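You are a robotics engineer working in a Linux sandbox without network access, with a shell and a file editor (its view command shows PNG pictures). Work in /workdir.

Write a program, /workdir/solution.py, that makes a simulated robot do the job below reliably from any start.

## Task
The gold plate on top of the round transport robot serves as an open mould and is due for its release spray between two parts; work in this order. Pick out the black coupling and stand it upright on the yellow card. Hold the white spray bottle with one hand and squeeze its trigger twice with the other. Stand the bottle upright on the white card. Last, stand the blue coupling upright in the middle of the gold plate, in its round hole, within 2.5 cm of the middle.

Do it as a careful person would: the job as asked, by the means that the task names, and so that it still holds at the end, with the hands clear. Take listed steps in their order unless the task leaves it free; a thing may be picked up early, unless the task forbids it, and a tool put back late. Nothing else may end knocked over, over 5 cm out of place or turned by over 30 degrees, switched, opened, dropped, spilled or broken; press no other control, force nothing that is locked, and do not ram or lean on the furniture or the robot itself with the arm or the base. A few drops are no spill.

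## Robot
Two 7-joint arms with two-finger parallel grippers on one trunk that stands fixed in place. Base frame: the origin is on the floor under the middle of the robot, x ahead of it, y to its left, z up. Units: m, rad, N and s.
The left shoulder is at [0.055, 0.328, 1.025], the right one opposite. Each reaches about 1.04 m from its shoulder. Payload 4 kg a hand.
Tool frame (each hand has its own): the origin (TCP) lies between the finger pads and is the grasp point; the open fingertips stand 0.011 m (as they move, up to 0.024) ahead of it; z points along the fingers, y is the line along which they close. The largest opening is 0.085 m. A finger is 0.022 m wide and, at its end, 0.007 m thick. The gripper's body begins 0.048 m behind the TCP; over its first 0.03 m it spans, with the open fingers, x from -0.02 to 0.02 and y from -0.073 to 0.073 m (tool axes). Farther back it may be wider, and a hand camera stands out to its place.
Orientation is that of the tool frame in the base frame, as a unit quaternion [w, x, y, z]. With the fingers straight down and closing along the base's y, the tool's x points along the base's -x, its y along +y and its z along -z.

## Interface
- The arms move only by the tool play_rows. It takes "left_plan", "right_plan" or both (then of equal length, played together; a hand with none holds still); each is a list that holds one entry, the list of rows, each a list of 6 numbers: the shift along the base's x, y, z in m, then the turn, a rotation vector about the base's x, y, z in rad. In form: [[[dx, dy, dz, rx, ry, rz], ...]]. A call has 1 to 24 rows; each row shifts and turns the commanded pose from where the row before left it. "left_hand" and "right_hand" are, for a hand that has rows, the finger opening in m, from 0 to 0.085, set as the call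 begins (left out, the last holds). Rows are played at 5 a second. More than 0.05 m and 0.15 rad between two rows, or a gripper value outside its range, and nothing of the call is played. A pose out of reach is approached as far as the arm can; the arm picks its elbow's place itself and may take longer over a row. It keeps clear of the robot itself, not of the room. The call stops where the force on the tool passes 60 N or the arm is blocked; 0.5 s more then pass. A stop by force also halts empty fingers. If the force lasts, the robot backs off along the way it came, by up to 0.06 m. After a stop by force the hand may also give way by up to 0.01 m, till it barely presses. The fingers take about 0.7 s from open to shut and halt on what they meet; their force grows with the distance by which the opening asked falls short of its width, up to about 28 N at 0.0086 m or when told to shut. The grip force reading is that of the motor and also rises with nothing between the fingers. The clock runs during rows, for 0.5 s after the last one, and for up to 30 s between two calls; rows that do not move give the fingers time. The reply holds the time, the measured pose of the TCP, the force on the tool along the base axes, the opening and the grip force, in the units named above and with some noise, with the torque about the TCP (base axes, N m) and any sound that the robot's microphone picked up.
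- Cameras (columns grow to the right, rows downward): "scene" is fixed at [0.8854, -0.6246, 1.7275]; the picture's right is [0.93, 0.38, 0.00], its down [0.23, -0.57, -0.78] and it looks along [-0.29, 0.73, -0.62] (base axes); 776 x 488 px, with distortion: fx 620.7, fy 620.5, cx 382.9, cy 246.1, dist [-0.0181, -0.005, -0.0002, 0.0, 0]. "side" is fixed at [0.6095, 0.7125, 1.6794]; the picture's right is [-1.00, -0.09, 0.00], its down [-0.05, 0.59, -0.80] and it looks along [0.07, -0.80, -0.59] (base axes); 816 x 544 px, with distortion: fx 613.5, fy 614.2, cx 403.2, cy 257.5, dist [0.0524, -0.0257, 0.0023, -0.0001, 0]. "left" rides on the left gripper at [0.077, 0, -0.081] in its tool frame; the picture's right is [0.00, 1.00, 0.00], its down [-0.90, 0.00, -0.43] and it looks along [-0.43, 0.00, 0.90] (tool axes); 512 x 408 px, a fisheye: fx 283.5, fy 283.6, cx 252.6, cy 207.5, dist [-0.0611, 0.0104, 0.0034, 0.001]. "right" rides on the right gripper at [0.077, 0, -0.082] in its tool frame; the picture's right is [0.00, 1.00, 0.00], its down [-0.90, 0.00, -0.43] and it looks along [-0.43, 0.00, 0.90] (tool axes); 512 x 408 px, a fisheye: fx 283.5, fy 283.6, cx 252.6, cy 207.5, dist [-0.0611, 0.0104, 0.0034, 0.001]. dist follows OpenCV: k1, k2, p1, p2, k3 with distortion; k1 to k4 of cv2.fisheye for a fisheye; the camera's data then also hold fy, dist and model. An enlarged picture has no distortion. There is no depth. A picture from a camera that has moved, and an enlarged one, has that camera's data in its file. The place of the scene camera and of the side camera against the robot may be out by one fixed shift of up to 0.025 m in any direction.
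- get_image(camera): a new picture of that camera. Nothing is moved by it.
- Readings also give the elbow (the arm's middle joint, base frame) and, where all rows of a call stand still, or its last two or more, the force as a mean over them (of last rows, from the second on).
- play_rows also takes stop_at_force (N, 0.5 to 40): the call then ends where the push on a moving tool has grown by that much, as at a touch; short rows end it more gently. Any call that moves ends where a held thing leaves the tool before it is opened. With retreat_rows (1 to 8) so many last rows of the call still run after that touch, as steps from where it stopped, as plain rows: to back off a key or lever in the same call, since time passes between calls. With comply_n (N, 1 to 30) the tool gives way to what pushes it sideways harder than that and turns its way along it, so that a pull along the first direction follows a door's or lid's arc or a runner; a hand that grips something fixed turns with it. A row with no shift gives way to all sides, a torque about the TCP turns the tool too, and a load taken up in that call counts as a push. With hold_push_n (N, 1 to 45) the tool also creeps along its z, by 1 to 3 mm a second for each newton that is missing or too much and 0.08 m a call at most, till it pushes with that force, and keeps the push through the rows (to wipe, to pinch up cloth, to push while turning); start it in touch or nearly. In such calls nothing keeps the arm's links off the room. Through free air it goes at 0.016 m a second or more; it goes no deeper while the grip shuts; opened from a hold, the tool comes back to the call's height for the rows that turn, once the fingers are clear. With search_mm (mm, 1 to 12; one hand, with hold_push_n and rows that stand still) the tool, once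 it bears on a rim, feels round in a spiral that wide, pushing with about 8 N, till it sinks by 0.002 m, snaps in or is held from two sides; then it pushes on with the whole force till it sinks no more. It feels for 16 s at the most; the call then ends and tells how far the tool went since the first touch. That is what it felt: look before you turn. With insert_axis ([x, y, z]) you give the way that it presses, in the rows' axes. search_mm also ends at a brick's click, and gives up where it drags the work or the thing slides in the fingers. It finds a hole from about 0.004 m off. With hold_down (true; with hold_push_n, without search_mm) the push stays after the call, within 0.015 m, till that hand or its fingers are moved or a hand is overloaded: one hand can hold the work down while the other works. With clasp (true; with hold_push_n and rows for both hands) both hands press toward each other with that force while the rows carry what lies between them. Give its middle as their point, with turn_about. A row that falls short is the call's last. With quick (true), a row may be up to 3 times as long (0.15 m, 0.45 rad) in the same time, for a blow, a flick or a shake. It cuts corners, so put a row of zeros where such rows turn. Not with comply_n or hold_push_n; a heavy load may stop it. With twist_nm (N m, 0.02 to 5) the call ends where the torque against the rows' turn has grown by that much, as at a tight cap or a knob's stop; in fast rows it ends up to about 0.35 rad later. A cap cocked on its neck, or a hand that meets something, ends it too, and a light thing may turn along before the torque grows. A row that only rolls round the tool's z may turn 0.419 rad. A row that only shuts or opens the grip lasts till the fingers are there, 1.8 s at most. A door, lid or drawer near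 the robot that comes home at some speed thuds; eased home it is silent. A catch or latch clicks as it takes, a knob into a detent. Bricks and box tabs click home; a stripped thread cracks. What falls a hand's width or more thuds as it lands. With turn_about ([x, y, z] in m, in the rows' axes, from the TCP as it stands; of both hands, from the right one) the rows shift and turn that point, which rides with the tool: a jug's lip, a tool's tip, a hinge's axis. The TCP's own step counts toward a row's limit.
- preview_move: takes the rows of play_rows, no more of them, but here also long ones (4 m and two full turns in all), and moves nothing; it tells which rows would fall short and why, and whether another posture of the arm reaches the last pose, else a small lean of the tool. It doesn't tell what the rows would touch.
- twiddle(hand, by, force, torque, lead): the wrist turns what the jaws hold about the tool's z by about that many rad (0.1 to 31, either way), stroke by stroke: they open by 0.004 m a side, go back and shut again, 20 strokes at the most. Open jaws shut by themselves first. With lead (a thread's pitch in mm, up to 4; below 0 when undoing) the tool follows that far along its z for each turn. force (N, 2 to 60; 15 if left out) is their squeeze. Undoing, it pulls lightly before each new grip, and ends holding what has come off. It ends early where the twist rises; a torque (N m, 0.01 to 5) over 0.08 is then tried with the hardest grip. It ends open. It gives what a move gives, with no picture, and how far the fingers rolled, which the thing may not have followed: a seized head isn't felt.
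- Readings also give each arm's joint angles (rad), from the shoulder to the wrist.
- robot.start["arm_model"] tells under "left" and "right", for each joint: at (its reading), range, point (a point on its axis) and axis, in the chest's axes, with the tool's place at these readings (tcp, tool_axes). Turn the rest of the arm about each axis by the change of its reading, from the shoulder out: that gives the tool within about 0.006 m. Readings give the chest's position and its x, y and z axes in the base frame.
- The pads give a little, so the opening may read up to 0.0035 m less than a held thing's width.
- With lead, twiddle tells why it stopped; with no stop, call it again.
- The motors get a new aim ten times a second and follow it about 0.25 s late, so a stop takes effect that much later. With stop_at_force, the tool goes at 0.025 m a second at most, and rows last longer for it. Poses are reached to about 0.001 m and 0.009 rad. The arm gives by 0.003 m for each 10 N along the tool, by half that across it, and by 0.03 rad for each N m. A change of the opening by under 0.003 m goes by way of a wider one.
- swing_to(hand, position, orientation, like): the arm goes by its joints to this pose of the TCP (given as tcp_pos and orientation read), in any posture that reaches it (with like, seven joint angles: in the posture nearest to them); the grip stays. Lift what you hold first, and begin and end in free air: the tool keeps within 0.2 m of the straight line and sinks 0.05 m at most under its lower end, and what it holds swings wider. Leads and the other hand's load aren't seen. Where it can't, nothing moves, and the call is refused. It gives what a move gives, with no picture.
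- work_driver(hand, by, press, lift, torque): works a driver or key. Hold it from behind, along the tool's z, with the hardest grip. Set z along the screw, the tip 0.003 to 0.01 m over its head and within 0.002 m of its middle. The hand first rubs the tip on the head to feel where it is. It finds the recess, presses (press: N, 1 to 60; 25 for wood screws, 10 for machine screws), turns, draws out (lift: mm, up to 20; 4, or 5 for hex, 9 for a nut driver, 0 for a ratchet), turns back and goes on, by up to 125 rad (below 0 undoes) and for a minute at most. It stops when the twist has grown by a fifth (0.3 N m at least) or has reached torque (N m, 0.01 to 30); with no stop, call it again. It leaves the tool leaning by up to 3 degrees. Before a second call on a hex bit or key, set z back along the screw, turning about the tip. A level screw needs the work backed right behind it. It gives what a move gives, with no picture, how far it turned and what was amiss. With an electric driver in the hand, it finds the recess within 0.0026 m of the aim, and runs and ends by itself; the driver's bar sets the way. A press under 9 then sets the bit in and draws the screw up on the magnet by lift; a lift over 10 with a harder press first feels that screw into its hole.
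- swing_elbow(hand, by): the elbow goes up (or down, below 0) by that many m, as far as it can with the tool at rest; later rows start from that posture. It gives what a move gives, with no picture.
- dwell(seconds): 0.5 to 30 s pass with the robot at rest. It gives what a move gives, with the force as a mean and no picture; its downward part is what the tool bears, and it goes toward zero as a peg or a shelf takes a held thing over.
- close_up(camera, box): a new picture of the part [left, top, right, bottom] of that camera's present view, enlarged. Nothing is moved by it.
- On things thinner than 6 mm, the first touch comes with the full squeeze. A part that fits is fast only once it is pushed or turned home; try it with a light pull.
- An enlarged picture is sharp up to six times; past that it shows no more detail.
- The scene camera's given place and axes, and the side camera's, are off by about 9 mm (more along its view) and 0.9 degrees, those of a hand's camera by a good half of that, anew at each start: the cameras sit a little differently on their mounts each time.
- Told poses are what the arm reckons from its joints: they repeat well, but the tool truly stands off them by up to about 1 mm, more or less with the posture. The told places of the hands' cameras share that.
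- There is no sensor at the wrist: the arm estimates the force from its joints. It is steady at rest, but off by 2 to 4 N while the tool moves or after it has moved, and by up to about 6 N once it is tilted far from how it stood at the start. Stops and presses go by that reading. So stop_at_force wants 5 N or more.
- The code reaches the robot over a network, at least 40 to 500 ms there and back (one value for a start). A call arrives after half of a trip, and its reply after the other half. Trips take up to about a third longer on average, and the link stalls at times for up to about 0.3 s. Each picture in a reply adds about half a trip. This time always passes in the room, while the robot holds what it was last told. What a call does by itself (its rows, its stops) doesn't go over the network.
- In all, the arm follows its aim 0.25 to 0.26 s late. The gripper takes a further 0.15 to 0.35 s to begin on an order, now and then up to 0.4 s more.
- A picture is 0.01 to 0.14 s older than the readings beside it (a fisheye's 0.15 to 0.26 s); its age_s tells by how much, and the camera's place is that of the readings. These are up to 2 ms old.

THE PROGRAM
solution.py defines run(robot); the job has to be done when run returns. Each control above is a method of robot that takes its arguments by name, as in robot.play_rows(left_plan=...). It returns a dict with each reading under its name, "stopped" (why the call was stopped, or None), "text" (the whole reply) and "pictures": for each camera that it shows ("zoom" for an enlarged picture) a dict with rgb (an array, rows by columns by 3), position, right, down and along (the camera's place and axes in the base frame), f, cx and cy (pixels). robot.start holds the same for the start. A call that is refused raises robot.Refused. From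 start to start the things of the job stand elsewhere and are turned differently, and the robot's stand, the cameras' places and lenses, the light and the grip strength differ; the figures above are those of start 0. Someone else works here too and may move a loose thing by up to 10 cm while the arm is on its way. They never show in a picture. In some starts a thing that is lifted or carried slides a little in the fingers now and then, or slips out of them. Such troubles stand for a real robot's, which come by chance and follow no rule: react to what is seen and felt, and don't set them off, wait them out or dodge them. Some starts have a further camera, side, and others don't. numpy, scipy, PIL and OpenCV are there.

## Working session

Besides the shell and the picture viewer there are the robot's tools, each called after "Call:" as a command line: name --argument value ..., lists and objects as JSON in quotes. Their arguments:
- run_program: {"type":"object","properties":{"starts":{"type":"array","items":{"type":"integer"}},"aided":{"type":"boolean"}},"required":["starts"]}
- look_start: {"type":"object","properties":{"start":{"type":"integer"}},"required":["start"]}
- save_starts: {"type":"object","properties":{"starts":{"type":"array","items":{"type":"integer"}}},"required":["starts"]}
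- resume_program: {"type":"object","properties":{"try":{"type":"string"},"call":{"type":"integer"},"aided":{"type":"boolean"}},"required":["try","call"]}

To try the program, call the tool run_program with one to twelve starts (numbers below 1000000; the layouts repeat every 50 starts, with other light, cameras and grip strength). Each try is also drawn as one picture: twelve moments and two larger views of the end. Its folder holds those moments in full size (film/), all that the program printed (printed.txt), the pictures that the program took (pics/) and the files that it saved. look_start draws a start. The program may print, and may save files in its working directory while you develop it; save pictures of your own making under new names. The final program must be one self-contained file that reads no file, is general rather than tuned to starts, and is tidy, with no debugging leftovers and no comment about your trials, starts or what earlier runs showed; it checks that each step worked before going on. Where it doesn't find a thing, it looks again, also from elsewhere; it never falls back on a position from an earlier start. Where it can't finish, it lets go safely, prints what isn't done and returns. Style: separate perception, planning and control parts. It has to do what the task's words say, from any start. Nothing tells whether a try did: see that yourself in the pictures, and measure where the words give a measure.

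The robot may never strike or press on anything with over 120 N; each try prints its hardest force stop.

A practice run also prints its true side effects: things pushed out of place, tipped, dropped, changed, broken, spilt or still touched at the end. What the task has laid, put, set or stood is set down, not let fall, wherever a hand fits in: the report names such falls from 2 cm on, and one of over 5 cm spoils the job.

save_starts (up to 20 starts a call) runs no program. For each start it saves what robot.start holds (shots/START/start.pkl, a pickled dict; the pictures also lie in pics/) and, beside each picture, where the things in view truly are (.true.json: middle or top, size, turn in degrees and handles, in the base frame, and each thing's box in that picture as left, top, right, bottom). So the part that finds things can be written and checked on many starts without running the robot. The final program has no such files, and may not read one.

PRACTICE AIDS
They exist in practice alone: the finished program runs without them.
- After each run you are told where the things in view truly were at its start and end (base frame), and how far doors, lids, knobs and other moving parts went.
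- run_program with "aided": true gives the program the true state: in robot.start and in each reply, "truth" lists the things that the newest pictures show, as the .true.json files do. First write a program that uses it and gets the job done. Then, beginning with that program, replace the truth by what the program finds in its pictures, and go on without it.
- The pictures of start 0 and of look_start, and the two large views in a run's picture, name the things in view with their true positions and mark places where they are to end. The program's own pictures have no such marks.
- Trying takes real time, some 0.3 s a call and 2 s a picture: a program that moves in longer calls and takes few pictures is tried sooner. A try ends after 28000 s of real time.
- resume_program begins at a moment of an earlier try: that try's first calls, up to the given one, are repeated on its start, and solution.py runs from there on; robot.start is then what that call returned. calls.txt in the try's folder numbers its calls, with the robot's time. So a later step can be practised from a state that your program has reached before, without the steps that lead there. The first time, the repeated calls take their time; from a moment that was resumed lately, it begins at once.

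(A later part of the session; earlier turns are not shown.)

View /workdir/dev/m0.png

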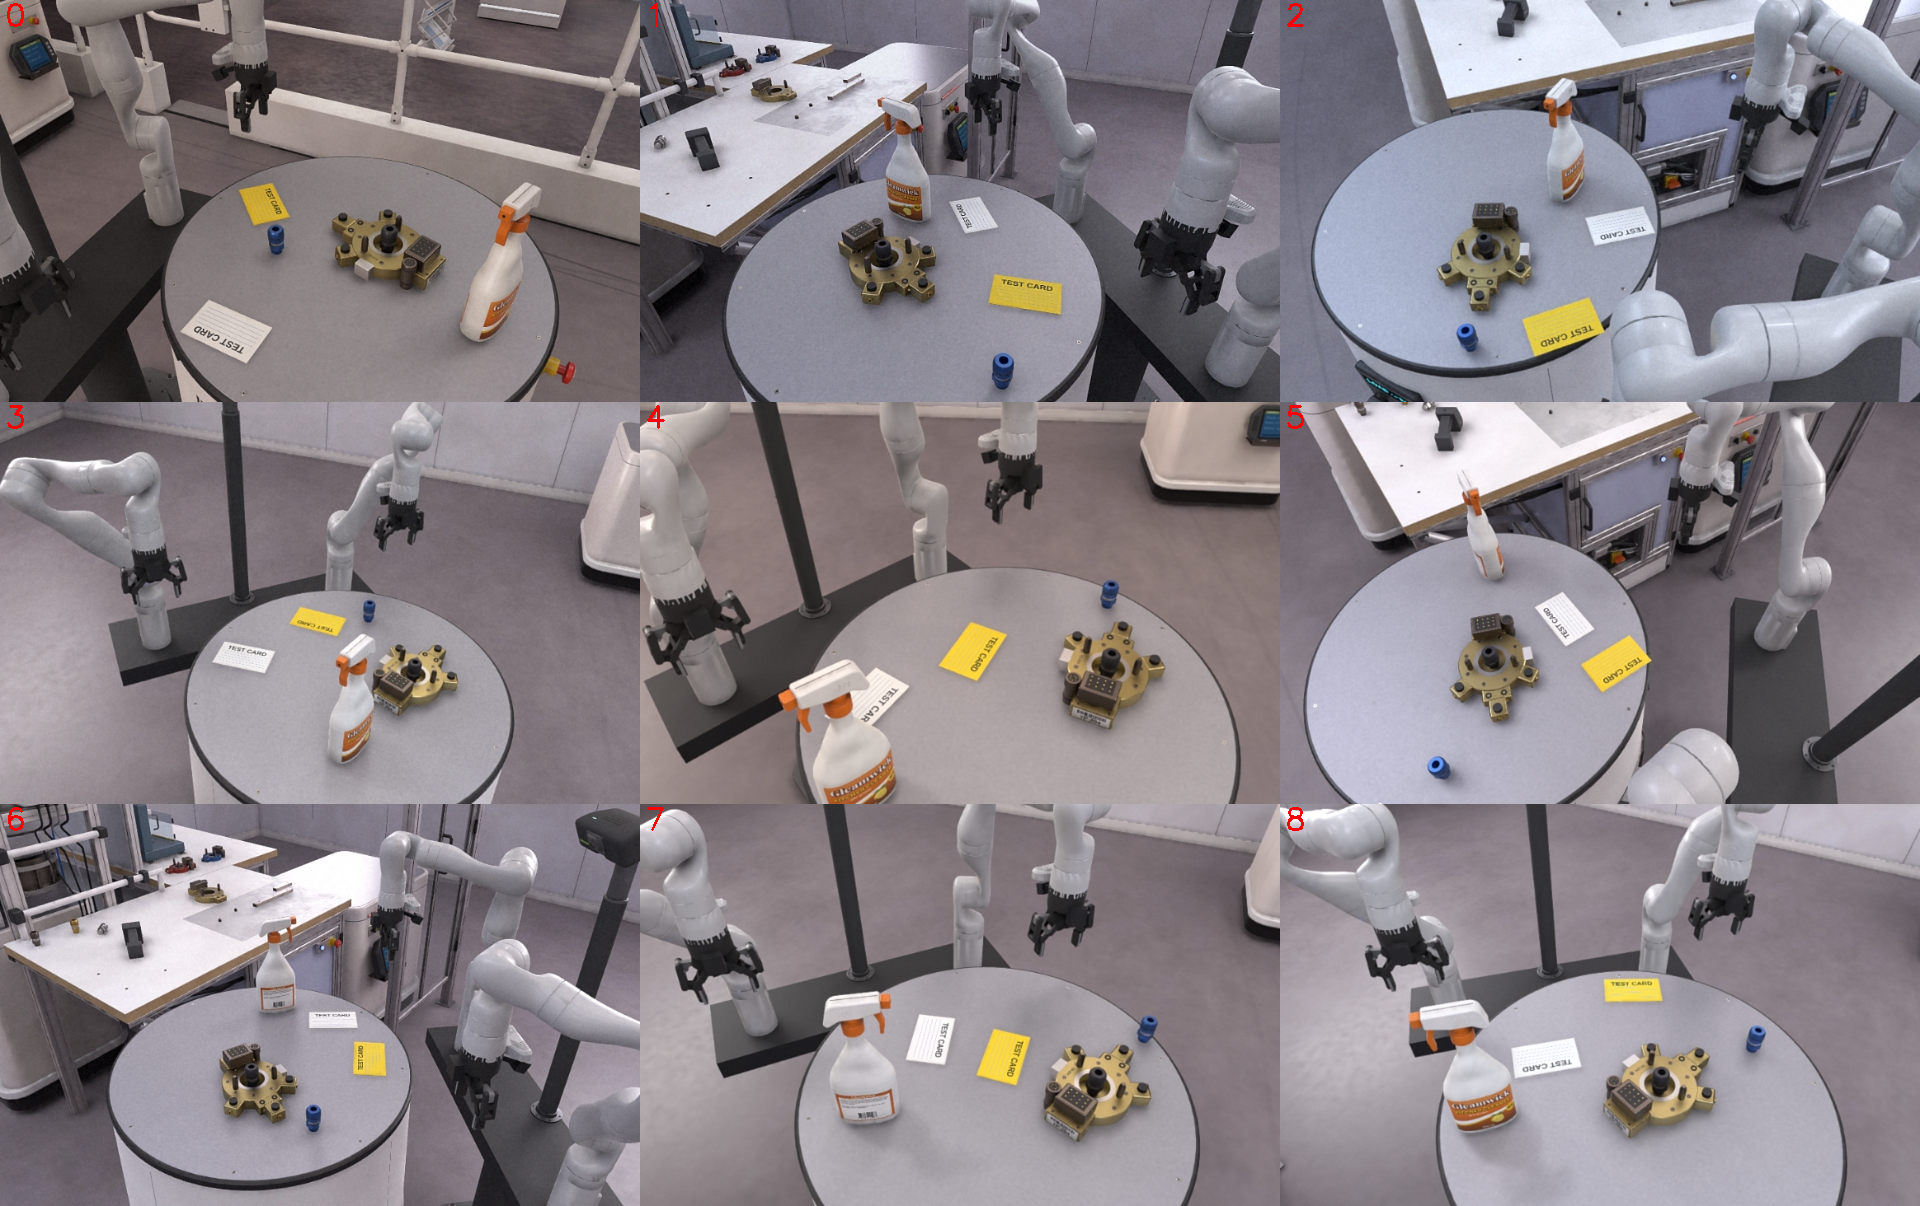

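View /workdir/dev/m1.png

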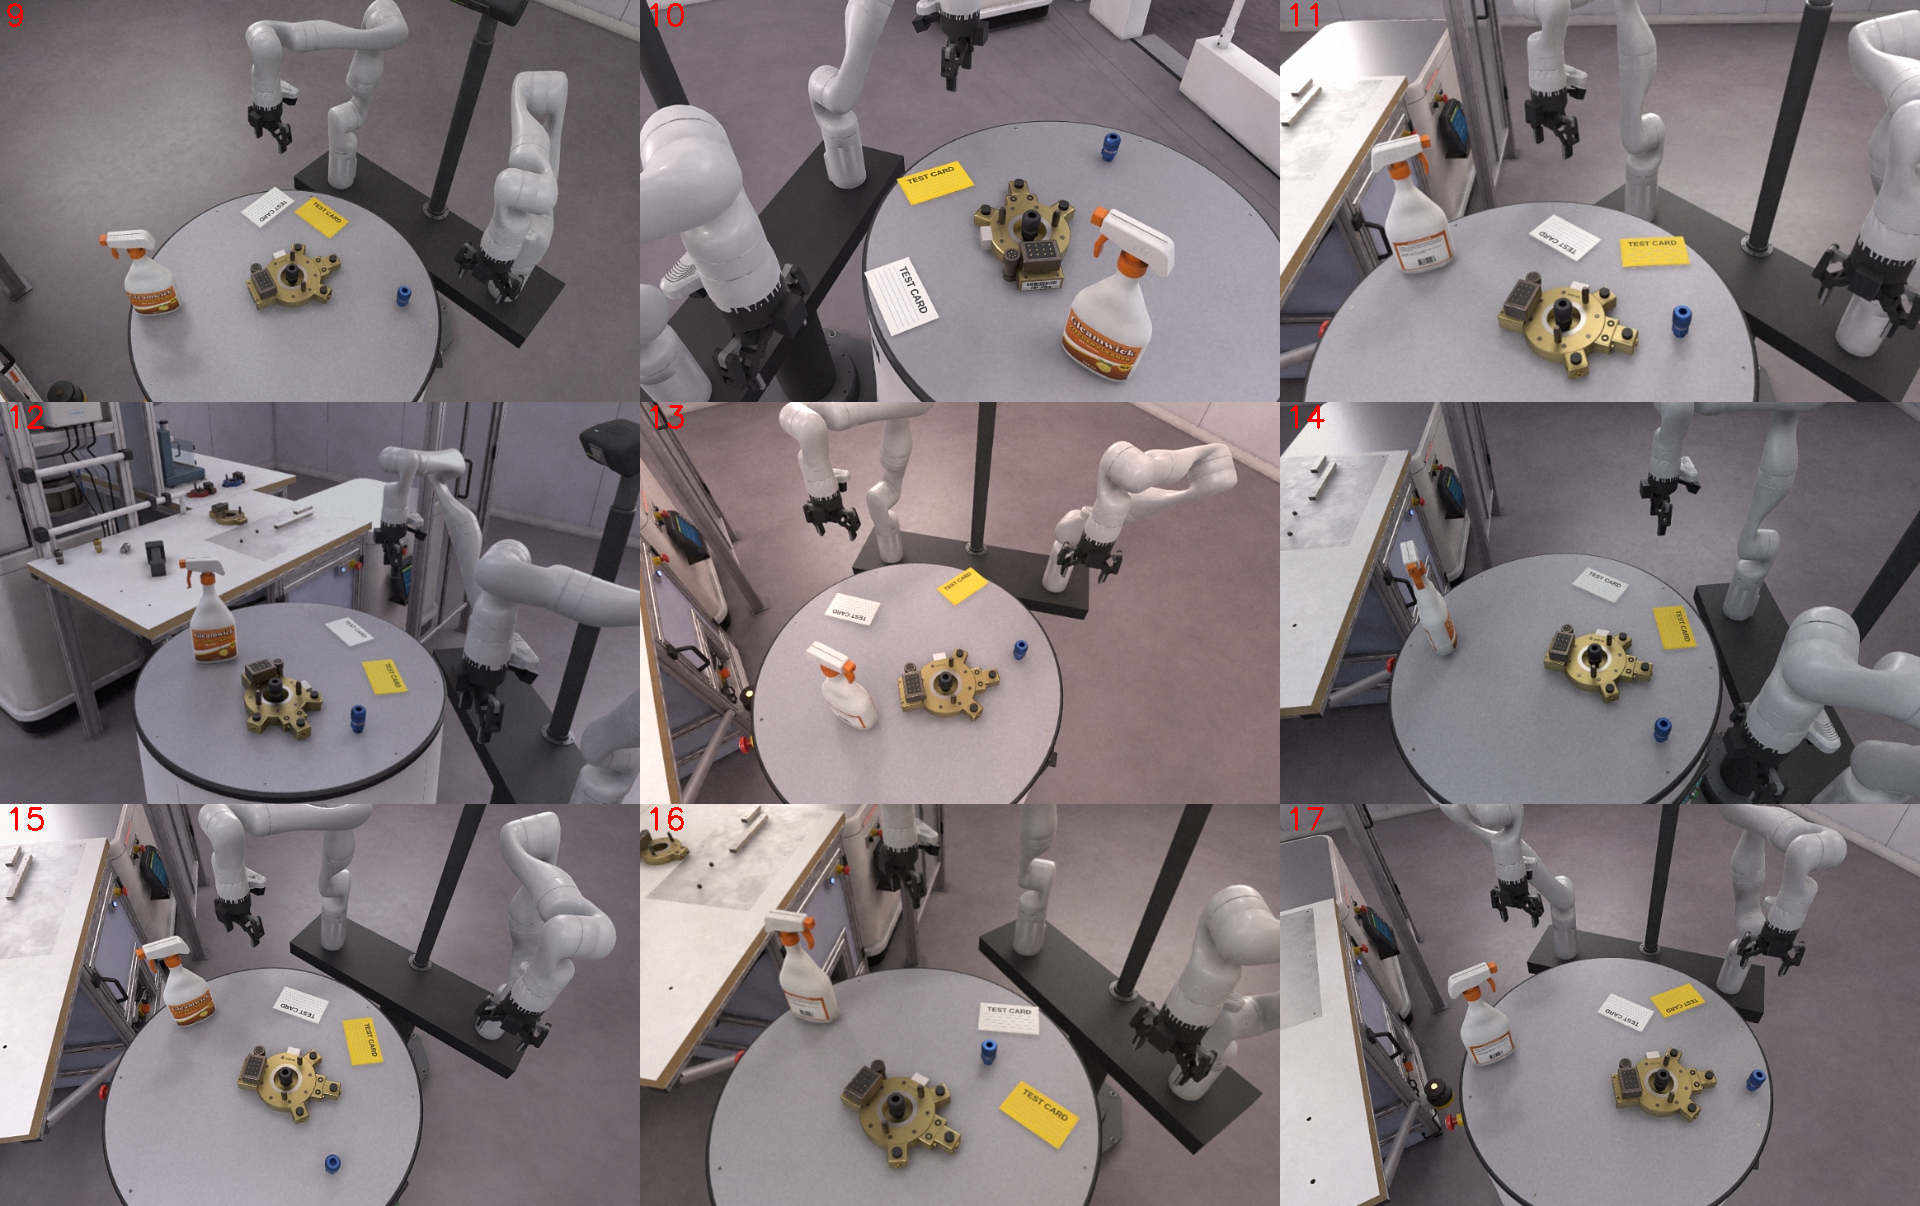

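```bash
cd /workdir; cat > solution.py <<'E'
import pickle, numpy as np
def run(robot):
    out=[]
    tr=robot.start['truth']
    print(type(tr), tr if not isinstance(tr,list) else tr[:2])
    import json
    def proj(p,X):
        d=np.array(X)-p['position']; z=d@p['along']
        return p['cx']+p['f']*(d@p['right'])/z, p['cy']+p['f']*(d@p['down'])/z, p['f']/z
    things=tr if isinstance(tr,list) else tr['things']
    for cam in ['scene','side']:
        p=robot.start['pictures'][cam]
        for t in things:
            if t['name'] in ('large tool plate','spray bottle','spray bottle trigger','blue coupling'):
                u,v,s=proj(p,t['centre'])
                r={'large tool plate':.13,'spray bottle':.16,'spray bottle trigger':.08,'blue coupling':.05}[t['name']]*s
                try:
                    z=robot.close_up(camera=cam,box=[int(max(0,u-r)),int(max(0,v-r)),int(u+r),int(v+r)])
                    out.append((cam,t['name'],z))
                    print(cam,t['name'],z['text'][:300],{k:(v.shape if k=='rgb' else v) for k,v in z['pictures']['zoom'].items()}, list(z.keys()))
                except robot.Refused as e: print('ref',e)
    r=robot.preview_move(right_plan=[[[0,0,.1,0,0,0],[.6,0,0,0,0,0]]])
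    print(r)
    r=robot.play_rows(right_plan=[[[0,0,.02,0,0,0]]*5])
    print({k:v for k,v in r.items() if k not in('pictures','truth')}, list(r['pictures']))
    pickle.dump(out,open('out.pkl','wb'))
E
```

```text
(no output)
```

Call:
run_program --starts '[8]' --aided true

```text
start 8: the program ran to its end; ended at 2 s after 10 calls; force stops 0; side effects: none; picture: runs/003_start8/film.png
truly, at the start (base frame, m): black coupling middle [0.703, 0.071, 1.075], turned -45.0 degrees; index card middle [0.424, 0.117, 1.041], turned 76.0 degrees; spray bottle middle [0.672, -0.237, 1.175], turned 93.0 degrees; spray bottle trigger middle [0.674, -0.274, 1.265], turned to -0.0 degrees (shut 0.0, open 20.0); index card middle [0.567, -0.112, 1.041], turned -93.0 degrees; blue coupling middle [0.653, 0.291, 1.067], turned 120.0 degrees; large tool plate middle [0.699, 0.079, 1.07], turned -65.0 degrees
truly, at the end (base frame, m): black coupling middle [0.703, 0.071, 1.075], turned -45.0 degrees; index card middle [0.424, 0.117, 1.041], turned 76.0 degrees; spray bottle middle [0.672, -0.237, 1.175], turned 93.0 degrees; spray bottle trigger middle [0.674, -0.274, 1.265], turned to -0.0 degrees (shut 0.0, open 20.0); index card middle [0.567, -0.112, 1.041], turned -93.0 degrees; blue coupling middle [0.653, 0.291, 1.067], turned 120.0 degrees; large tool plate middle [0.699, 0.079, 1.07], turned -65.0 degrees
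truly, parts that move: spray bottle trigger turns from 0 (shut) to 20 (open) degrees: -0 at the start, -0 to -0 on the way, -0 at the end
]}, {'name': 'spray bottle', 'centre': [0.672, -0.237, 1.175], 'size': [0.111, 0.058, 0.27], 'yaw': 93.0, 'tilt': 0, 'foot_top_z': [1.04, 1.31]}, {'name': 'spray bottle trigger', 'centre': [0.674, -0.274, 1.265], 'handles': [[0.674, -0.281, 1.26]], 'moves': 'turns', 'axis': [1.0, 0.05, 0.0], 'pivot': [0.673, -0.27, 1.288], 'now': -0.0, 'shut_open': [0.0, 20.0]}, {'name': 'index card', 'centre': [0.567, -0.112, 1.041], 'size': [0.127, 0.076, 0.002], 'yaw': -93.0, 'tilt': 0, 'foot_top_z': [1.04, 1.042]}, {'name': 'blue coupling', 'centre': [0.653, 0.291, 1.067], 'size': [0.03, 0.031, 0.055], 'yaw': 120.0, 'tilt': 0, 'foot_top_z': [1.04, 1.095]}, {'name': 'large tool plate', 'centre': [0.699, 0.079, 1.07], 'size': [0.227, 0.18, 0.061], 'yaw': -65.0, 'tilt': 0, 'foot_top_z': [1.04, 1.101]}], 'pictures': {}}
{'stopped': None, 'text': "time: 2.4\nleft_tcp_pos: [0.3732, 0.3358, 1.1286]\nleft_orientation: [-0.001, 0.0, 1.0, 0.0]\nleft_force: [-0.1, 0.0, 0.9]\nleft_ft_torque: [0.07, -0.02, -0.04]\nleft_finger_gap: 0.085\nleft_gripper_force: 0.0\nleft_joint angles: [1.768, -0.424, 1.258, 1.623, 0.403, 1.651, 2.639]\nleft_elbow: [0.1019, 0.4921, 1.411]\nright_tcp_pos: [0.3745, -0.335, 1.2296]\nright_orientation: [0.001, 0.0, 1.0, 0.002]\nright_force: [1.6, -1.1, -2.0]\nright_ft_torque: [0.19, 0.27, -0.12]\nright_finger_gap: 0.085\nright_gripper_force: 0.1\nright_joint angles: [2.009, -0.51, 1.164, 1.26, 0.525, 2.033, 2.501]\nright_elbow: [0.1528, -0.507, 1.395]\nright joints allow a turn about the tool's z of: [6.109, -0.524]\nchest position: [0.0001, 0.0001, 1.0247]\nchest axes: [[1.0, 0.0, 0.0], [0.0, 1.0, 0.0], [0.0, 0.0, 1.0]]", 'time': 2.4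, 'left_tcp_pos': [0.3732, 0.3358, 1.1286], 'left_orientation': [-0.001, 0.0, 1.0, 0.0], 'left_force': [-0.1, 0.0, 0.9], 'left_ft_torque': [0.07, -0.02, -0.04], 'left_finger_gap': 0.085, 'left_gripper_force': 0.0, 'left_joint angles': [1.768, -0.424, 1.258, 1.623, 0.403, 1.651, 2.639], 'left_elbow': [0.1019, 0.4921, 1.411], 'right_tcp_pos': [0.3745, -0.335, 1.2296], 'right_orientation': [0.001, 0.0, 1.0, 0.002], 'right_force': [1.6, -1.1, -2.0], 'right_ft_torque': [0.19, 0.27, -0.12], 'right_finger_gap': 0.085, 'right_gripper_force': 0.1, 'right_joint angles': [2.009, -0.51, 1.164, 1.26, 0.525, 2.033, 2.501], 'right_elbow': [0.1528, -0.507, 1.395], "right joints allow a turn about the tool's z of": [6.109, -0.524], 'chest position': [0.0001, 0.0001, 1.0247], 'chest axes': [[1.0, 0.0, 0.0], [0.0, 1.0, 0.0], [0.0, 0.0, 1.0]]} []
```

```bash
cd /workdir; ls runs/003_start8 runs/003_start8/pics; cat runs/003_start8/calls.txt; cut -c1-700 runs/003_start8/printed.txt | head -30; python3 - <<'E'
import pickle,cv2,numpy as np
o=pickle.load(open('/workdir/runs/003_start8/out.pkl','rb'))
ims=[cv2.resize(z['pictures']['zoom']['rgb'][:,:,::-1],(480,480)) for c,n,z in o]
cv2.imwrite('/workdir/dev/a.png',np.vstack([np.hstack(ims[:4]),np.hstack(ims[4:8])]))
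E
```

```text
runs/003_start8:
calls.txt
film
film.png
out.pkl
pics
printed.txt
solution.py

runs/003_start8/pics:
000_left.json
000_left.png
000_right.json
000_right.png
000_scene.json
000_scene.png
000_side.json
000_side.png
001_zoom.json
001_zoom.png
002_zoom.json
002_zoom.png
003_zoom.json
003_zoom.png
004_zoom.json
004_zoom.png
005_zoom.json
005_zoom.png
006_zoom.json
006_zoom.png
007_zoom.json
007_zoom.png
1 0.1 s close_up
2 0.2 s close_up
3 0.3 s close_up
4 0.4 s close_up
5 0.5 s close_up
6 0.6 s close_up
7 0.7 s close_up
8 0.8 s preview_move
9 2.4 s play_rows
<class 'list'> [{'name': 'black coupling', 'centre': [0.703, 0.071, 1.075], 'size': [0.03, 0.031, 0.055], 'yaw': -45.0, 'tilt': 0, 'foot_top_z': [1.048, 1.103]}, {'name': 'index card', 'centre': [0.424, 0.117, 1.041], 'size': [0.127, 0.076, 0.002], 'yaw': 76.0, 'tilt': 0, 'foot_top_z': [1.04, 1.042]}]
scene spray bottle 1.97 times; it has an f, cx and cy of its own {'position': array([ 1.1336, -0.1727,  1.734 ]), 'right': array([0.2613, 0.9653, 0.    ]), 'down': array([ 0.6698, -0.1813, -0.7201]), 'along': array([-0.6951,  0.1882, -0.6939]), 'f': 1051.7, 'cx': 667.0, 'cy': 85.0, 'age_s': 0.113, 'rgb': (487, 776, 3)} ['stopped', 'text', '1.97 times; it has an f, cx and cy of its own', 'truth', 'pictures']
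scene spray bottle trigger 3.54 times; it has an f, cx and cy of its own {'position': array([ 1.1336, -0.1727,  1.734 ]), 'right': array([0.2613, 0.9653, 0.    ]), 'down': array([ 0.6698, -0.1813, -0.7201]), 'along': array([-0.6951,  0.1882, -0.6939]), 'f': 1891.9, 'cx': 1049.7, 'cy': 99.6, 'age_s': 0.07, 'rgb': (487, 776, 3)} ['stopped', 'text', '3.54 times; it has an f, cx and cy of its own', 'truth', 'pictures']
scene blue coupling 7.95 times; it has an f, cx and cy of its own {'position': array([ 1.1336, -0.1727,  1.734 ]), 'right': array([0.2613, 0.9653, 0.    ]), 'down': array([ 0.6698, -0.1813, -0.7201]), 'along': array([-0.6951,  0.1882, -0.6939]), 'f': 4253.6, 'cx': -1163.8, 'cy': -111.3, 'age_s': 0.094, 'rgb': (487, 776, 3)} ['stopped', 'text', '7.95 times; it has an f, cx and cy of its own', 'truth', 'pictures']
scene large tool plate 2.82 times; it has an f, cx and cy of its own {'position': array([ 1.1336, -0.1727,  1.734 ]), 'right': array([0.2613, 0.9653, 0.    ]), 'down': array([ 0.6698, -0.1813, -0.7201]), 'along': array([-0.6951,  0.1882, -0.6939]), 'f': 1508.1, 'cx': 147.0, 'cy': -19.4, 'age_s': 0.117, 'rgb': (487, 776, 3)} ['stopped', 'text', '2.82 times; it has an f, cx and cy of its own', 'truth', 'pictures']
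ref 568 is not a number from 0 to 544
side spray bottle trigger 2.80 times; it has an f, cx and cy of its own {'position': array([ 0.5957, -0.6455,  1.7343]), 'right': array([0.9948, 0.1015, 0.    ]), 'down': array([ 0.0696, -0.6827, -0.7274]), 'along': array([-0.0738,  0.7236, -0.6862]), 'f': 1997.2, 'cx': 17.8, 'cy': -42.6, 'age_s': 0.108, 'rgb': (542, 816, 3)} ['stopped', 'text', '2.80 times; it has an f, cx and cy of its own', 'truth', 'pictures']
side blue coupling 8.61 times; it has an f, cx and cy of its own {'position': array([ 0.5957, -0.6455,  1.7343]), 'right': array([0.9948, 0.1015, 0.    ]), 'down': array([ 0.0696, -0.6827, -0.7274]), 'along': array([-0.0738,  0.7236, -0.6862]), 'f': 6151.3, 'cx': -411.8, 'cy': 1088.0, 'age_s': 0.065, 'rgb': (542, 816, 3)} ['stopped', 'text', '8.61 times; it has an f, cx and cy of its own', 'truth', 'pictures']
side large tool plate 2.84 times; it has an f, cx and cy of its own {'position': array([ 0.5957, -0.6455,  1.7343]), 'right': array([0.9948, 0.1015, 0.    ]), 'down': array([ 0.0696, -0.6827, -0.7274]), 'along': array([-0.0738,  0.7236, -0.6862]), 'f': 2029.7, 'cx': 42.1, 'cy': 282.4, 'age_s': 0.108, 'rgb': (542, 816, 3)} ['stopped', 'text', '2.84 times; it has an f, cx and cy of its own', 'truth', 'pictures']
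{'stopped': None, 'text': 'right hand would fall short: row 2 (row 2: joint 6, 7 at its end (1 is at the shoulder); short by 0.428 m and 0.0 rad; no clear posture reaches the last pose from here)', 'right hand would fall short': 'row 2 (row 2: joint 6, 7 at its end (1 is at the shoulder); short by 0.428 m and 0.0 rad; no clear posture reaches the last pose from here)', 'truth': [{'name': 'black coupling', 'centre': [0.703, 0.071, 1.075], 'size': [0.03, 0.031, 0.055], 'yaw': -45.0, 'tilt': 0, 'foot_top_z': [1.048, 1.103]}, {'name': 'index card', 'centre': [0.424, 0.117, 1.041], 'size': [0.127, 0.076, 0.002], 'yaw': 76.0, 'tilt': 0, 'foot_top_z': [1.04, 1.042]}, {'name': 'spray bottle', 'centr
{'stopped': None, 'text': "time: 2.4\nleft_tcp_pos: [0.3732, 0.3358, 1.1286]\nleft_orientation: [-0.001, 0.0, 1.0, 0.0]\nleft_force: [-0.1, 0.0, 0.9]\nleft_ft_torque: [0.07, -0.02, -0.04]\nleft_finger_gap: 0.085\nleft_gripper_force: 0.0\nleft_joint angles: [1.768, -0.424, 1.258, 1.623, 0.403, 1.651, 2.639]\nleft_elbow: [0.1019, 0.4921, 1.411]\nright_tcp_pos: [0.3745, -0.335, 1.2296]\nright_orientation: [0.001, 0.0, 1.0, 0.002]\nright_force: [1.6, -1.1, -2.0]\nright_ft_torque: [0.19, 0.27, -0.12]\nright_finger_gap: 0.085\nright_gripper_force: 0.1\nright_joint angles: [2.009, -0.51, 1.164, 1.26, 0.525, 2.033, 2.501]\nright_elbow: [0.1528, -0.507, 1.395]\nright joints allow a turn about the tooTraceback (most recent call last):
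  File "<stdin>", line 4, in <module>
    return _nx.concatenate(arrs, 0, dtype=dtype, casting=casting)
           ~~~~~~~~~~~~~~~^^^^^^^^^^^^^^^^^^^^^^^^^^^^^^^^^^^^^^^
ValueError: all the input array dimensions except for the concatenation axis must match exactly, but along dimension 1, the array at index 0 has size 1920 and the array at index 1 has size 1440
```

View /workdir/dev/a.png

```text
The path /workdir/dev/a.png does not exist. Please provide a valid path.
```

```bash
cd /workdir; cat > dev/mont.py <<'E'
import sys,cv2,numpy as np
def mont(ims,cols,w,out='/workdir/dev/a.png',labels=None):
    h=max(int(i.shape[0]*w/i.shape[1]) for i in ims); tiles=[]
    for k,i in enumerate(ims):
        t=np.zeros((h,w,3),np.uint8); r=cv2.resize(i,(w,int(i.shape[0]*w/i.shape[1])),interpolation=cv2.INTER_AREA if w<i.shape[1] else cv2.INTER_CUBIC); t[:r.shape[0]]=r
        if labels: cv2.putText(t,str(labels[k]),(4,16),0,.55,(0,0,255),2)
        tiles.append(t)
    while len(tiles)%cols: tiles.append(np.zeros((h,w,3),np.uint8))
    cv2.imwrite(out,np.vstack([np.hstack(tiles[i:i+cols]) for i in range(0,len(tiles),cols)]))
if __name__=='__main__':
    fs=sys.argv[3:]
    mont([cv2.imread(f) for f in fs],int(sys.argv[1]),int(sys.argv[2]),labels=[f.split('/')[-1][:-4] for f in fs])
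E
python3 dev/mont.py 2 776 runs/003_start8/pics/00{1,2,4,7}_zoom.png
python3 - <<'E'
import pickle,numpy as np
for s in range(40):
    st=pickle.load(open(f'/workdir/shots/{s}/start.pkl','rb'))
    print(s,st['left_joint angles'],st['right_joint angles'],st['left_tcp_pos'], st['pictures']['side']['position'] if 'side' in st['pictures'] else None)
E
```

```text
0 [-1.892, -0.339, -1.374, 1.567, -0.332, 1.639, -2.635] [-1.881, -0.312, -1.396, 1.569, -0.309, 1.627, -2.665] [0.3736, 0.3354, 1.1293] [0.6095 0.7125 1.6794]
1 [1.801, -0.463, 1.237, 1.621, 0.436, 1.672, 2.588] [1.963, -0.649, 1.11, 1.618, 0.593, 1.803, 2.342] [0.3735, 0.3355, 1.1288] [ 0.4588 -0.478   1.9333]
2 [-1.899, -0.36, -1.354, 1.569, -0.349, 1.648, -2.611] [-1.88, -0.304, -1.41, 1.569, -0.298, 1.621, -2.681] [0.3735, 0.3352, 1.1293] [1.0732 0.2058 1.8801]
3 [1.887, -0.559, 1.175, 1.62, 0.52, 1.733, 2.463] [1.963, -0.649, 1.112, 1.62, 0.592, 1.799, 2.346] [0.3737, 0.3349, 1.1294] [0.8845 0.6626 1.6888]
4 [-1.885, -0.318, -1.395, 1.567, -0.314, 1.628, -2.66] [-1.911, -0.375, -1.339, 1.567, -0.367, 1.656, -2.587] [0.3737, 0.3355, 1.1293] [ 0.6525 -0.9115  1.9861]
5 [-1.159, 0.548, -1.868, 1.567, 0.529, 1.726, 2.475] [1.963, -0.649, 1.112, 1.62, 0.592, 1.801, 2.346] [0.3738, 0.3353, 1.1298] [ 0.4765 -0.5103  1.8766]
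6 [2.011, -0.703, 1.072, 1.62, 0.632, 1.847, 2.276] [-1.909, -0.375, -1.339, 1.567, -0.367, 1.656, -2.587] [0.3735, 0.3358, 1.1292] [1.1873 0.4503 2.1826]
7 [0.473, 0.339, 0.744, 1.251, -0.227, 1.635, -2.915] [2.007, -0.698, 1.075, 1.618, 0.628, 1.841, 2.283] [0.4986, 0.3351, 1.1298] [1.151  0.5731 1.6494]
8 [1.768, -0.424, 1.258, 1.623, 0.403, 1.651, 2.639] [1.967, -0.651, 1.112, 1.618, 0.592, 1.801, 2.344] [0.3732, 0.3359, 1.1286] [ 0.5957 -0.6455  1.7343]
9 [-1.862, -0.267, -1.442, 1.567, -0.267, 1.607, -2.726] [-1.881, -0.312, -1.396, 1.569, -0.309, 1.627, -2.665] [0.3737, 0.3348, 1.1295] [ 0.7169 -0.493   1.8756]
10 [1.97, -0.658, 1.107, 1.62, 0.597, 1.808, 2.335] [2.007, -0.698, 1.075, 1.62, 0.628, 1.843, 2.283] [0.3733, 0.3356, 1.1292] [0.8121 0.5456 1.7503]
11 [-1.897, -0.351, -1.361, 1.567, -0.342, 1.644, -2.618] [1.401, -0.127, 1.288, 1.623, 0.124, 1.557, 3.028] [0.3736, 0.3355, 1.1297] [ 1.4723 -0.072   1.9525]
12 [1.885, -0.56, 1.175, 1.62, 0.52, 1.735, 2.461] [1.963, -0.649, 1.112, 1.62, 0.592, 1.801, 2.342] [0.3734, 0.3354, 1.129] [0.2549 1.3937 1.9852]
13 [2.011, -0.703, 1.072, 1.618, 0.634, 1.847, 2.276] [-1.909, -0.375, -1.34, 1.569, -0.367, 1.656, -2.587] [0.3746, 0.3359, 1.1293] [0.9551 0.7359 2.0267]
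14 [1.81, -0.469, 1.234, 1.62, 0.443, 1.677, 2.581] [1.408, -0.129, 1.295, 1.621, 0.124, 1.555, 3.025] [0.3737, 0.3352, 1.1294] [1.1229 0.1455 1.8202]
15 [-1.916, -0.379, -1.339, 1.569, -0.372, 1.658, -2.581] [0.682, 0.436, 1.162, 1.258, -0.401, 1.689, -2.751] [0.3739, 0.3355, 1.1291] [0.3231 0.4092 1.8953]
16 [-1.169, 0.534, -1.857, 1.569, 0.517, 1.717, 2.492] [0.682, 0.435, 1.162, 1.258, -0.401, 1.691, -2.752] [0.3734, 0.3355, 1.1293] [ 0.4641 -0.5454  1.8024]
17 [-1.892, -0.34, -1.372, 1.567, -0.335, 1.639, -2.632] [2.007, -0.698, 1.077, 1.618, 0.628, 1.841, 2.283] [0.3741, 0.3349, 1.1297] [0.6629 0.6459 1.7347]
18 [1.936, -0.618, 1.134, 1.62, 0.567, 1.778, 2.384] [-1.909, -0.375, -1.34, 1.569, -0.367, 1.656, -2.587] [0.3729, 0.3361, 1.1292] [0.6934 0.5474 1.8334]
19 [1.878, -0.552, 1.18, 1.62, 0.511, 1.728, 2.473] [2.007, -0.698, 1.075, 1.618, 0.627, 1.841, 2.283] [0.3735, 0.3353, 1.1295] [ 0.8295 -0.4553  1.824 ]
20 [-1.916, -0.38, -1.339, 1.569, -0.372, 1.658, -2.581] [0.682, 0.435, 1.162, 1.257, -0.401, 1.691, -2.751] [0.3735, 0.3355, 1.1289] [ 1.0061 -0.7337  2.0676]
21 [-1.21, 0.471, -1.801, 1.567, 0.461, 1.677, 2.576] [1.41, -0.127, 1.295, 1.621, 0.124, 1.555, 3.023] [0.3734, 0.3354, 1.1295] [0.7594 0.597  1.7239]
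22 [1.885, -0.557, 1.173, 1.621, 0.52, 1.733, 2.459] [1.965, -0.649, 1.112, 1.62, 0.592, 1.801, 2.344] [0.3733, 0.3349, 1.1294] [ 0.403  -0.7445  1.6789]
23 [-1.154, 0.557, -1.873, 1.569, 0.536, 1.73, 2.466] [-1.88, -0.302, -1.41, 1.567, -0.298, 1.621, -2.681] [0.3737, 0.3354, 1.1293] [-0.0654  0.6871  2.0273]
24 [-1.909, -0.374, -1.342, 1.569, -0.367, 1.655, -2.59] [0.682, 0.436, 1.162, 1.258, -0.401, 1.689, -2.749] [0.3737, 0.3351, 1.1289] [ 0.8073 -0.6593  1.6344]
25 [-1.895, -0.346, -1.367, 1.569, -0.339, 1.641, -2.627] [-1.909, -0.375, -1.339, 1.569, -0.367, 1.655, -2.587] [0.3736, 0.3354, 1.1293] [1.212  0.6815 1.8994]
26 [-1.916, -0.384, -1.333, 1.567, -0.375, 1.662, -2.576] [-1.909, -0.375, -1.339, 1.567, -0.367, 1.656, -2.588] [0.3736, 0.3351, 1.1292] [ 1.1068 -0.4457  1.7004]
27 [1.887, -0.559, 1.176, 1.62, 0.518, 1.735, 2.461] [1.963, -0.649, 1.112, 1.62, 0.592, 1.801, 2.346] [0.3734, 0.3353, 1.1293] [1.1052 0.8434 1.8226]
28 [-1.911, -0.372, -1.34, 1.569, -0.367, 1.656, -2.588] [0.684, 0.436, 1.162, 1.258, -0.401, 1.691, -2.749] [0.3735, 0.335, 1.1293] [0.3785 0.6208 1.8351]
29 [-1.892, -0.34, -1.374, 1.567, -0.333, 1.639, -2.63] [2.007, -0.698, 1.077, 1.62, 0.628, 1.843, 2.281] [0.3738, 0.335, 1.1294] [ 1.3932 -0.4462  1.8585]
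30 [1.878, -0.552, 1.18, 1.62, 0.513, 1.728, 2.471] [2.009, -0.696, 1.077, 1.618, 0.628, 1.843, 2.281] [0.3736, 0.3354, 1.1292] [0.7134 0.5433 1.8914]
31 [-1.888, -0.333, -1.379, 1.567, -0.328, 1.635, -2.642] [1.963, -0.651, 1.112, 1.618, 0.59, 1.799, 2.344] [0.3739, 0.3353, 1.1294] [ 0.4275 -0.8668  2.0474]
32 [-1.904, -0.367, -1.347, 1.567, -0.358, 1.651, -2.597] [-1.883, -0.311, -1.401, 1.571, -0.307, 1.625, -2.665] [0.374, 0.3351, 1.1294] [0.7729 0.5302 1.8448]
33 [-1.159, 0.548, -1.868, 1.569, 0.529, 1.724, 2.475] [1.963, -0.649, 1.112, 1.618, 0.592, 1.801, 2.344] [0.3735, 0.3353, 1.1293] [ 0.9674 -0.2937  1.8434]
34 [-1.909, -0.375, -1.337, 1.569, -0.368, 1.656, -2.587] [0.684, 0.435, 1.162, 1.257, -0.4, 1.689, -2.751] [0.3739, 0.3357, 1.1294] [ 1.0437 -0.8123  1.9159]
35 [-1.892, -0.346, -1.367, 1.569, -0.337, 1.642, -2.625] [-1.909, -0.375, -1.34, 1.569, -0.367, 1.655, -2.587] [0.3729, 0.3347, 1.1295] [1.0604 0.1925 1.8728]
36 [-1.847, -0.199, -1.517, 1.567, -0.201, 1.585, -2.812] [-1.909, -0.375, -1.34, 1.569, -0.367, 1.655, -2.587] [0.3736, 0.3355, 1.1299] [ 0.2361 -0.3925  1.8866]
37 [-1.161, 0.545, -1.869, 1.569, 0.531, 1.726, 2.48] [1.963, -0.651, 1.112, 1.62, 0.592, 1.801, 2.346] [0.3737, 0.3351, 1.13] [0.9017 0.398  1.8512]
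38 [-1.908, -0.375, -1.339, 1.567, -0.368, 1.658, -2.588] [0.684, 0.436, 1.162, 1.258, -0.401, 1.689, -2.749] [0.3738, 0.3345, 1.1297] [1.1841 0.0564 1.8146]
39 [-1.915, -0.379, -1.339, 1.569, -0.37, 1.658, -2.581] [0.684, 0.436, 1.162, 1.258, -0.401, 1.689, -2.749] [0.3736, 0.3355, 1.1292] [ 0.7559 -0.4742  1.8445]
```

View /workdir/dev/a.png

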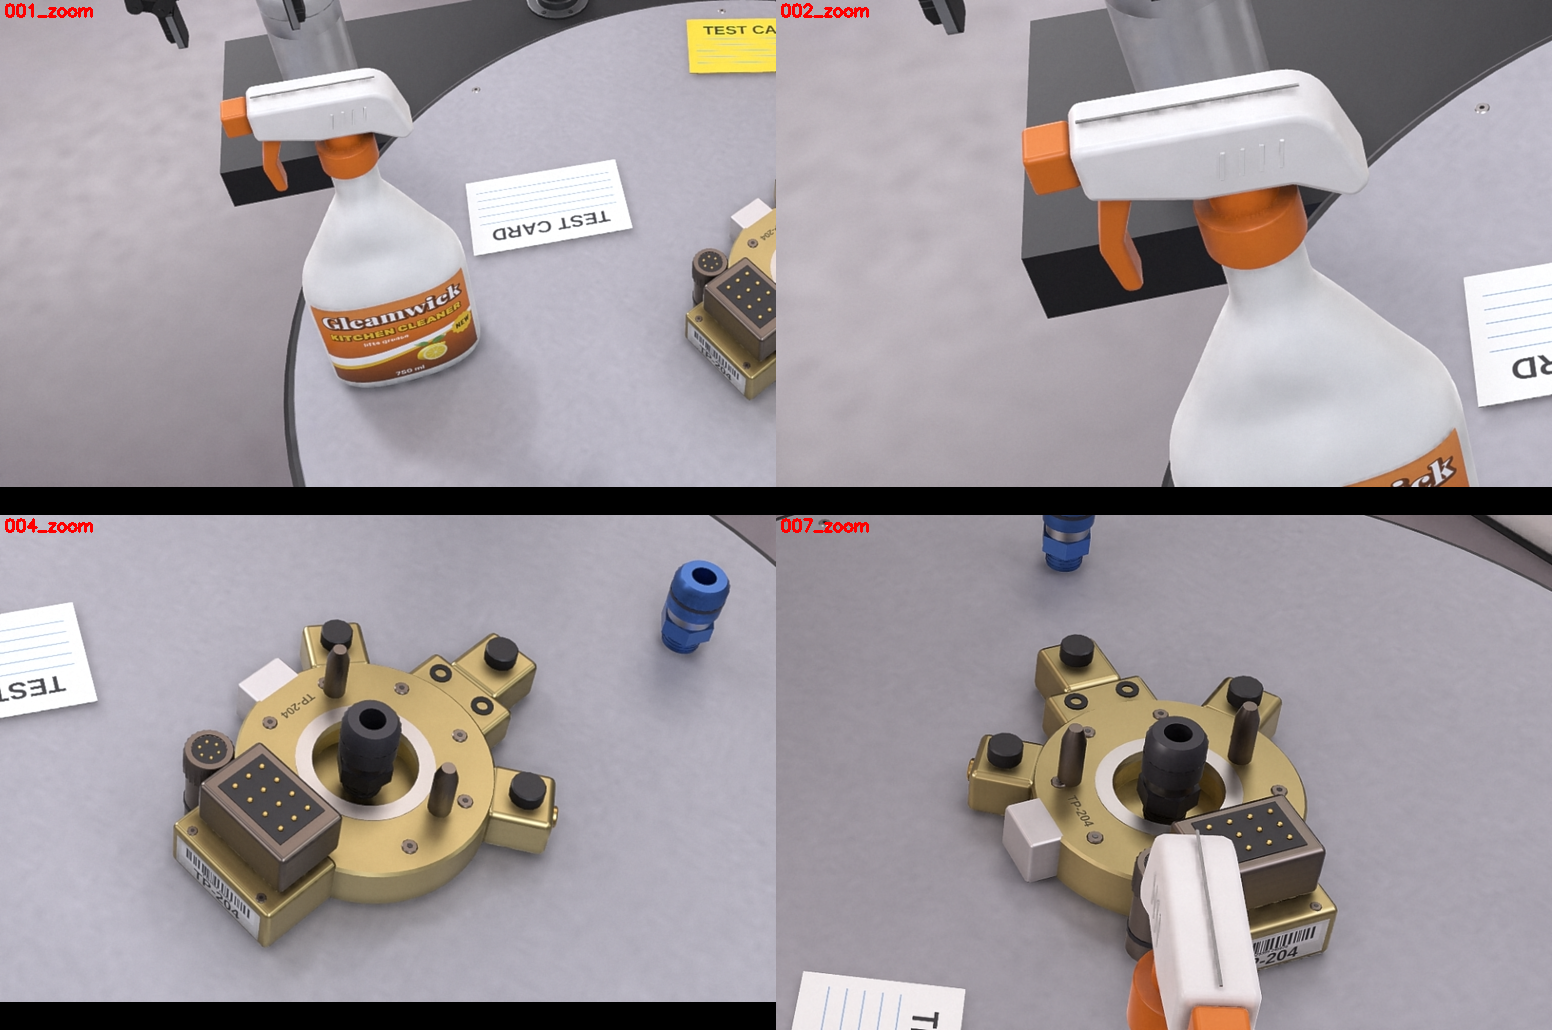

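```bash
cd /workdir; cat > dev/kin0.py <<'E'
import pickle,numpy as np
from scipy.spatial.transform import Rotation as Rot
np.set_printoptions(precision=3,suppress=True,linewidth=200)
def fk(m,q):
    R=np.eye(3);t=np.zeros(3);P=[];A=[]
    for p,a,d in zip(m['point'],m['axis'],np.array(q)-m['at']):
        p=np.array(p);a=np.array(a)/np.linalg.norm(a)
        P.append(R@p+t);A.append(R@a)
        Q=Rot.from_rotvec(a*d).as_matrix()
        t=t+R@(p-Q@p);R=R@Q
    return R@m['tcp']+t,R@np.array(m['tool_axes']).T,np.array(P),np.array(A)
for s in [0,1,5,7,11,15,16]:
    st=pickle.load(open(f'/workdir/shots/{s}/start.pkl','rb'))
    for h in ['left','right']:
        m=st['arm_model'][h]
        p,R,P,A=fk(m,np.zeros(7))
        print(s,h,np.array(m['at']),st[h+'_elbow'],p,R[:,0],A[0],A[1],A[3],A[5],P[0],np.array(m['range'])[:,1])
print(P,A)
E
python3 dev/kin0.py
```

```text
0 left [-1.892 -0.338 -1.374  1.567 -0.332  1.639 -2.635] [0.096, 0.1891, 1.4201] [0.06  0.329 1.045] [-1. -0. -0.] [ 0.  0. -1.] [-0.  1.  0.] [-0.  1. -0.] [-0.  1. -0.] [ 0.06   0.33  -0.128] [3.054 2.199 3.054 2.531 3.054 2.042 3.054]
0 right [-1.882 -0.313 -1.396  1.568 -0.309  1.627 -2.666] [0.0909, -0.1981, 1.4229] [ 0.06  -0.329  1.045] [-1.  0. -0.] [0. 0. 1.] [0. 1. 0.] [-0.  1.  0.] [0. 1. 0.] [ 0.06  -0.33  -0.128] [3.054 2.199 3.054 2.531 3.054 2.042 3.054]
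1 left [ 1.801 -0.462  1.237  1.622  0.436  1.672  2.588] [0.1112, 0.5052, 1.4041] [0.06  0.329 1.045] [-1.  0.  0.] [ 0.  0. -1.] [0. 1. 0.] [ 0.  1. -0.] [0. 1. 0.] [ 0.06   0.33  -0.128] [3.054 2.199 3.054 2.531 3.054 2.042 3.054]
1 right [ 1.964 -0.65   1.11   1.618  0.593  1.802  2.342] [0.164, -0.5581, 1.363] [ 0.06  -0.329  1.045] [-1. -0.  0.] [0. 0. 1.] [0. 1. 0.] [-0.  1. -0.] [-0.  1.  0.] [ 0.06  -0.33  -0.128] [3.054 2.199 3.054 2.531 3.054 2.042 3.054]
5 left [-1.158  0.547 -1.867  1.567  0.53   1.726  2.476] [0.133, 0.531, 1.3869] [0.06  0.329 1.045] [-1.  0.  0.] [ 0.  0. -1.] [0. 1. 0.] [0. 1. 0.] [ 0.  1. -0.] [ 0.06   0.33  -0.128] [3.054 2.199 3.054 2.531 3.054 2.042 3.054]
5 right [ 1.964 -0.65   1.112  1.619  0.592  1.802  2.345] [0.1641, -0.5581, 1.3628] [ 0.06  -0.329  1.045] [-1.  0. -0.] [0. 0. 1.] [0. 1. 0.] [-0.  1.  0.] [0. 1. 0.] [ 0.06  -0.33  -0.128] [3.054 2.199 3.054 2.531 3.054 2.042 3.054]
7 left [ 0.472  0.338  0.743  1.251 -0.227  1.635 -2.914] [0.1911, 0.2708, 1.4199] [0.06  0.329 1.045] [-1.  0.  0.] [ 0.  0. -1.] [0. 1. 0.] [ 0.  1. -0.] [0. 1. 0.] [ 0.06   0.33  -0.128] [3.054 2.199 3.054 2.531 3.054 2.042 3.054]
7 right [ 2.007 -0.698  1.076  1.619  0.628  1.842  2.282] [0.1798, -0.568, 1.3511] [ 0.06  -0.329  1.045] [-1.  0. -0.] [0. 0. 1.] [0. 1. 0.] [-0.  1. -0.] [-0.  1. -0.] [ 0.06  -0.33  -0.128] [3.054 2.199 3.054 2.531 3.054 2.042 3.054]
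11 left [-1.896 -0.351 -1.362  1.567 -0.342  1.644 -2.618] [0.0979, 0.184, 1.4178] [0.06  0.329 1.045] [-1. -0.  0.] [ 0.  0. -1.] [-0.  1.  0.] [-0.  1. -0.] [-0.  1.  0.] [ 0.06   0.33  -0.128] [3.054 2.199 3.054 2.531 3.054 2.042 3.054]
11 right [ 1.402 -0.127  1.289  1.623  0.123  1.557  3.028] [0.062, -0.378, 1.4431] [ 0.06  -0.329  1.045] [-1. -0. -0.] [0. 0. 1.] [-0.  1.  0.] [ 0.  1. -0.] [-0.  1. -0.] [ 0.06  -0.33  -0.128] [3.054 2.199 3.054 2.531 3.054 2.042 3.054]
15 left [-1.916 -0.379 -1.338  1.568 -0.371  1.659 -2.581] [0.1053, 0.1738, 1.4131] [0.06  0.329 1.045] [-1.  0.  0.] [ 0.  0. -1.] [-0.  1.  0.] [0. 1. 0.] [ 0.  1. -0.] [ 0.06   0.33  -0.128] [3.054 2.199 3.054 2.531 3.054 2.042 3.054]
15 right [ 0.683  0.435  1.162  1.258 -0.401  1.69  -2.75 ] [0.208, -0.2219, 1.4041] [ 0.06  -0.329  1.045] [-1. -0. -0.] [0. 0. 1.] [0. 1. 0.] [ 0.  1. -0.] [ 0.  1. -0.] [ 0.06  -0.33  -0.128] [3.054 2.199 3.054 2.531 3.054 2.042 3.054]
16 left [-1.169  0.534 -1.857  1.569  0.517  1.717  2.493] [0.1289, 0.5279, 1.3902] [0.06  0.328 1.045] [-1.  0.  0.] [ 0.  0. -1.] [0. 1. 0.] [0. 1. 0.] [0. 1. 0.] [ 0.06   0.33  -0.128] [3.054 2.199 3.054 2.531 3.054 2.042 3.054]
16 right [ 0.683  0.434  1.162  1.259 -0.401  1.692 -2.752] [0.2069, -0.2221, 1.4041] [ 0.06  -0.329  1.045] [-1.  0. -0.] [0. 0. 1.] [0. 1. 0.] [0. 1. 0.] [0. 1. 0.] [ 0.06  -0.33  -0.128] [3.054 2.199 3.054 2.531 3.054 2.042 3.054]
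[[ 0.06  -0.33  -0.128]
 [ 0.06  -0.335  0.   ]
 [ 0.06  -0.342  0.21 ]
 [ 0.06  -0.335  0.421]
 [ 0.06  -0.329  0.629]
 [ 0.06  -0.329  0.735]
 [ 0.06  -0.329  0.903]] [[ 0.  0.  1.]
 [ 0.  1.  0.]
 [ 0.  0. -1.]
 [ 0.  1.  0.]
 [ 0.  0. -1.]
 [ 0.  1.  0.]
 [ 0. -0. -1.]]
```

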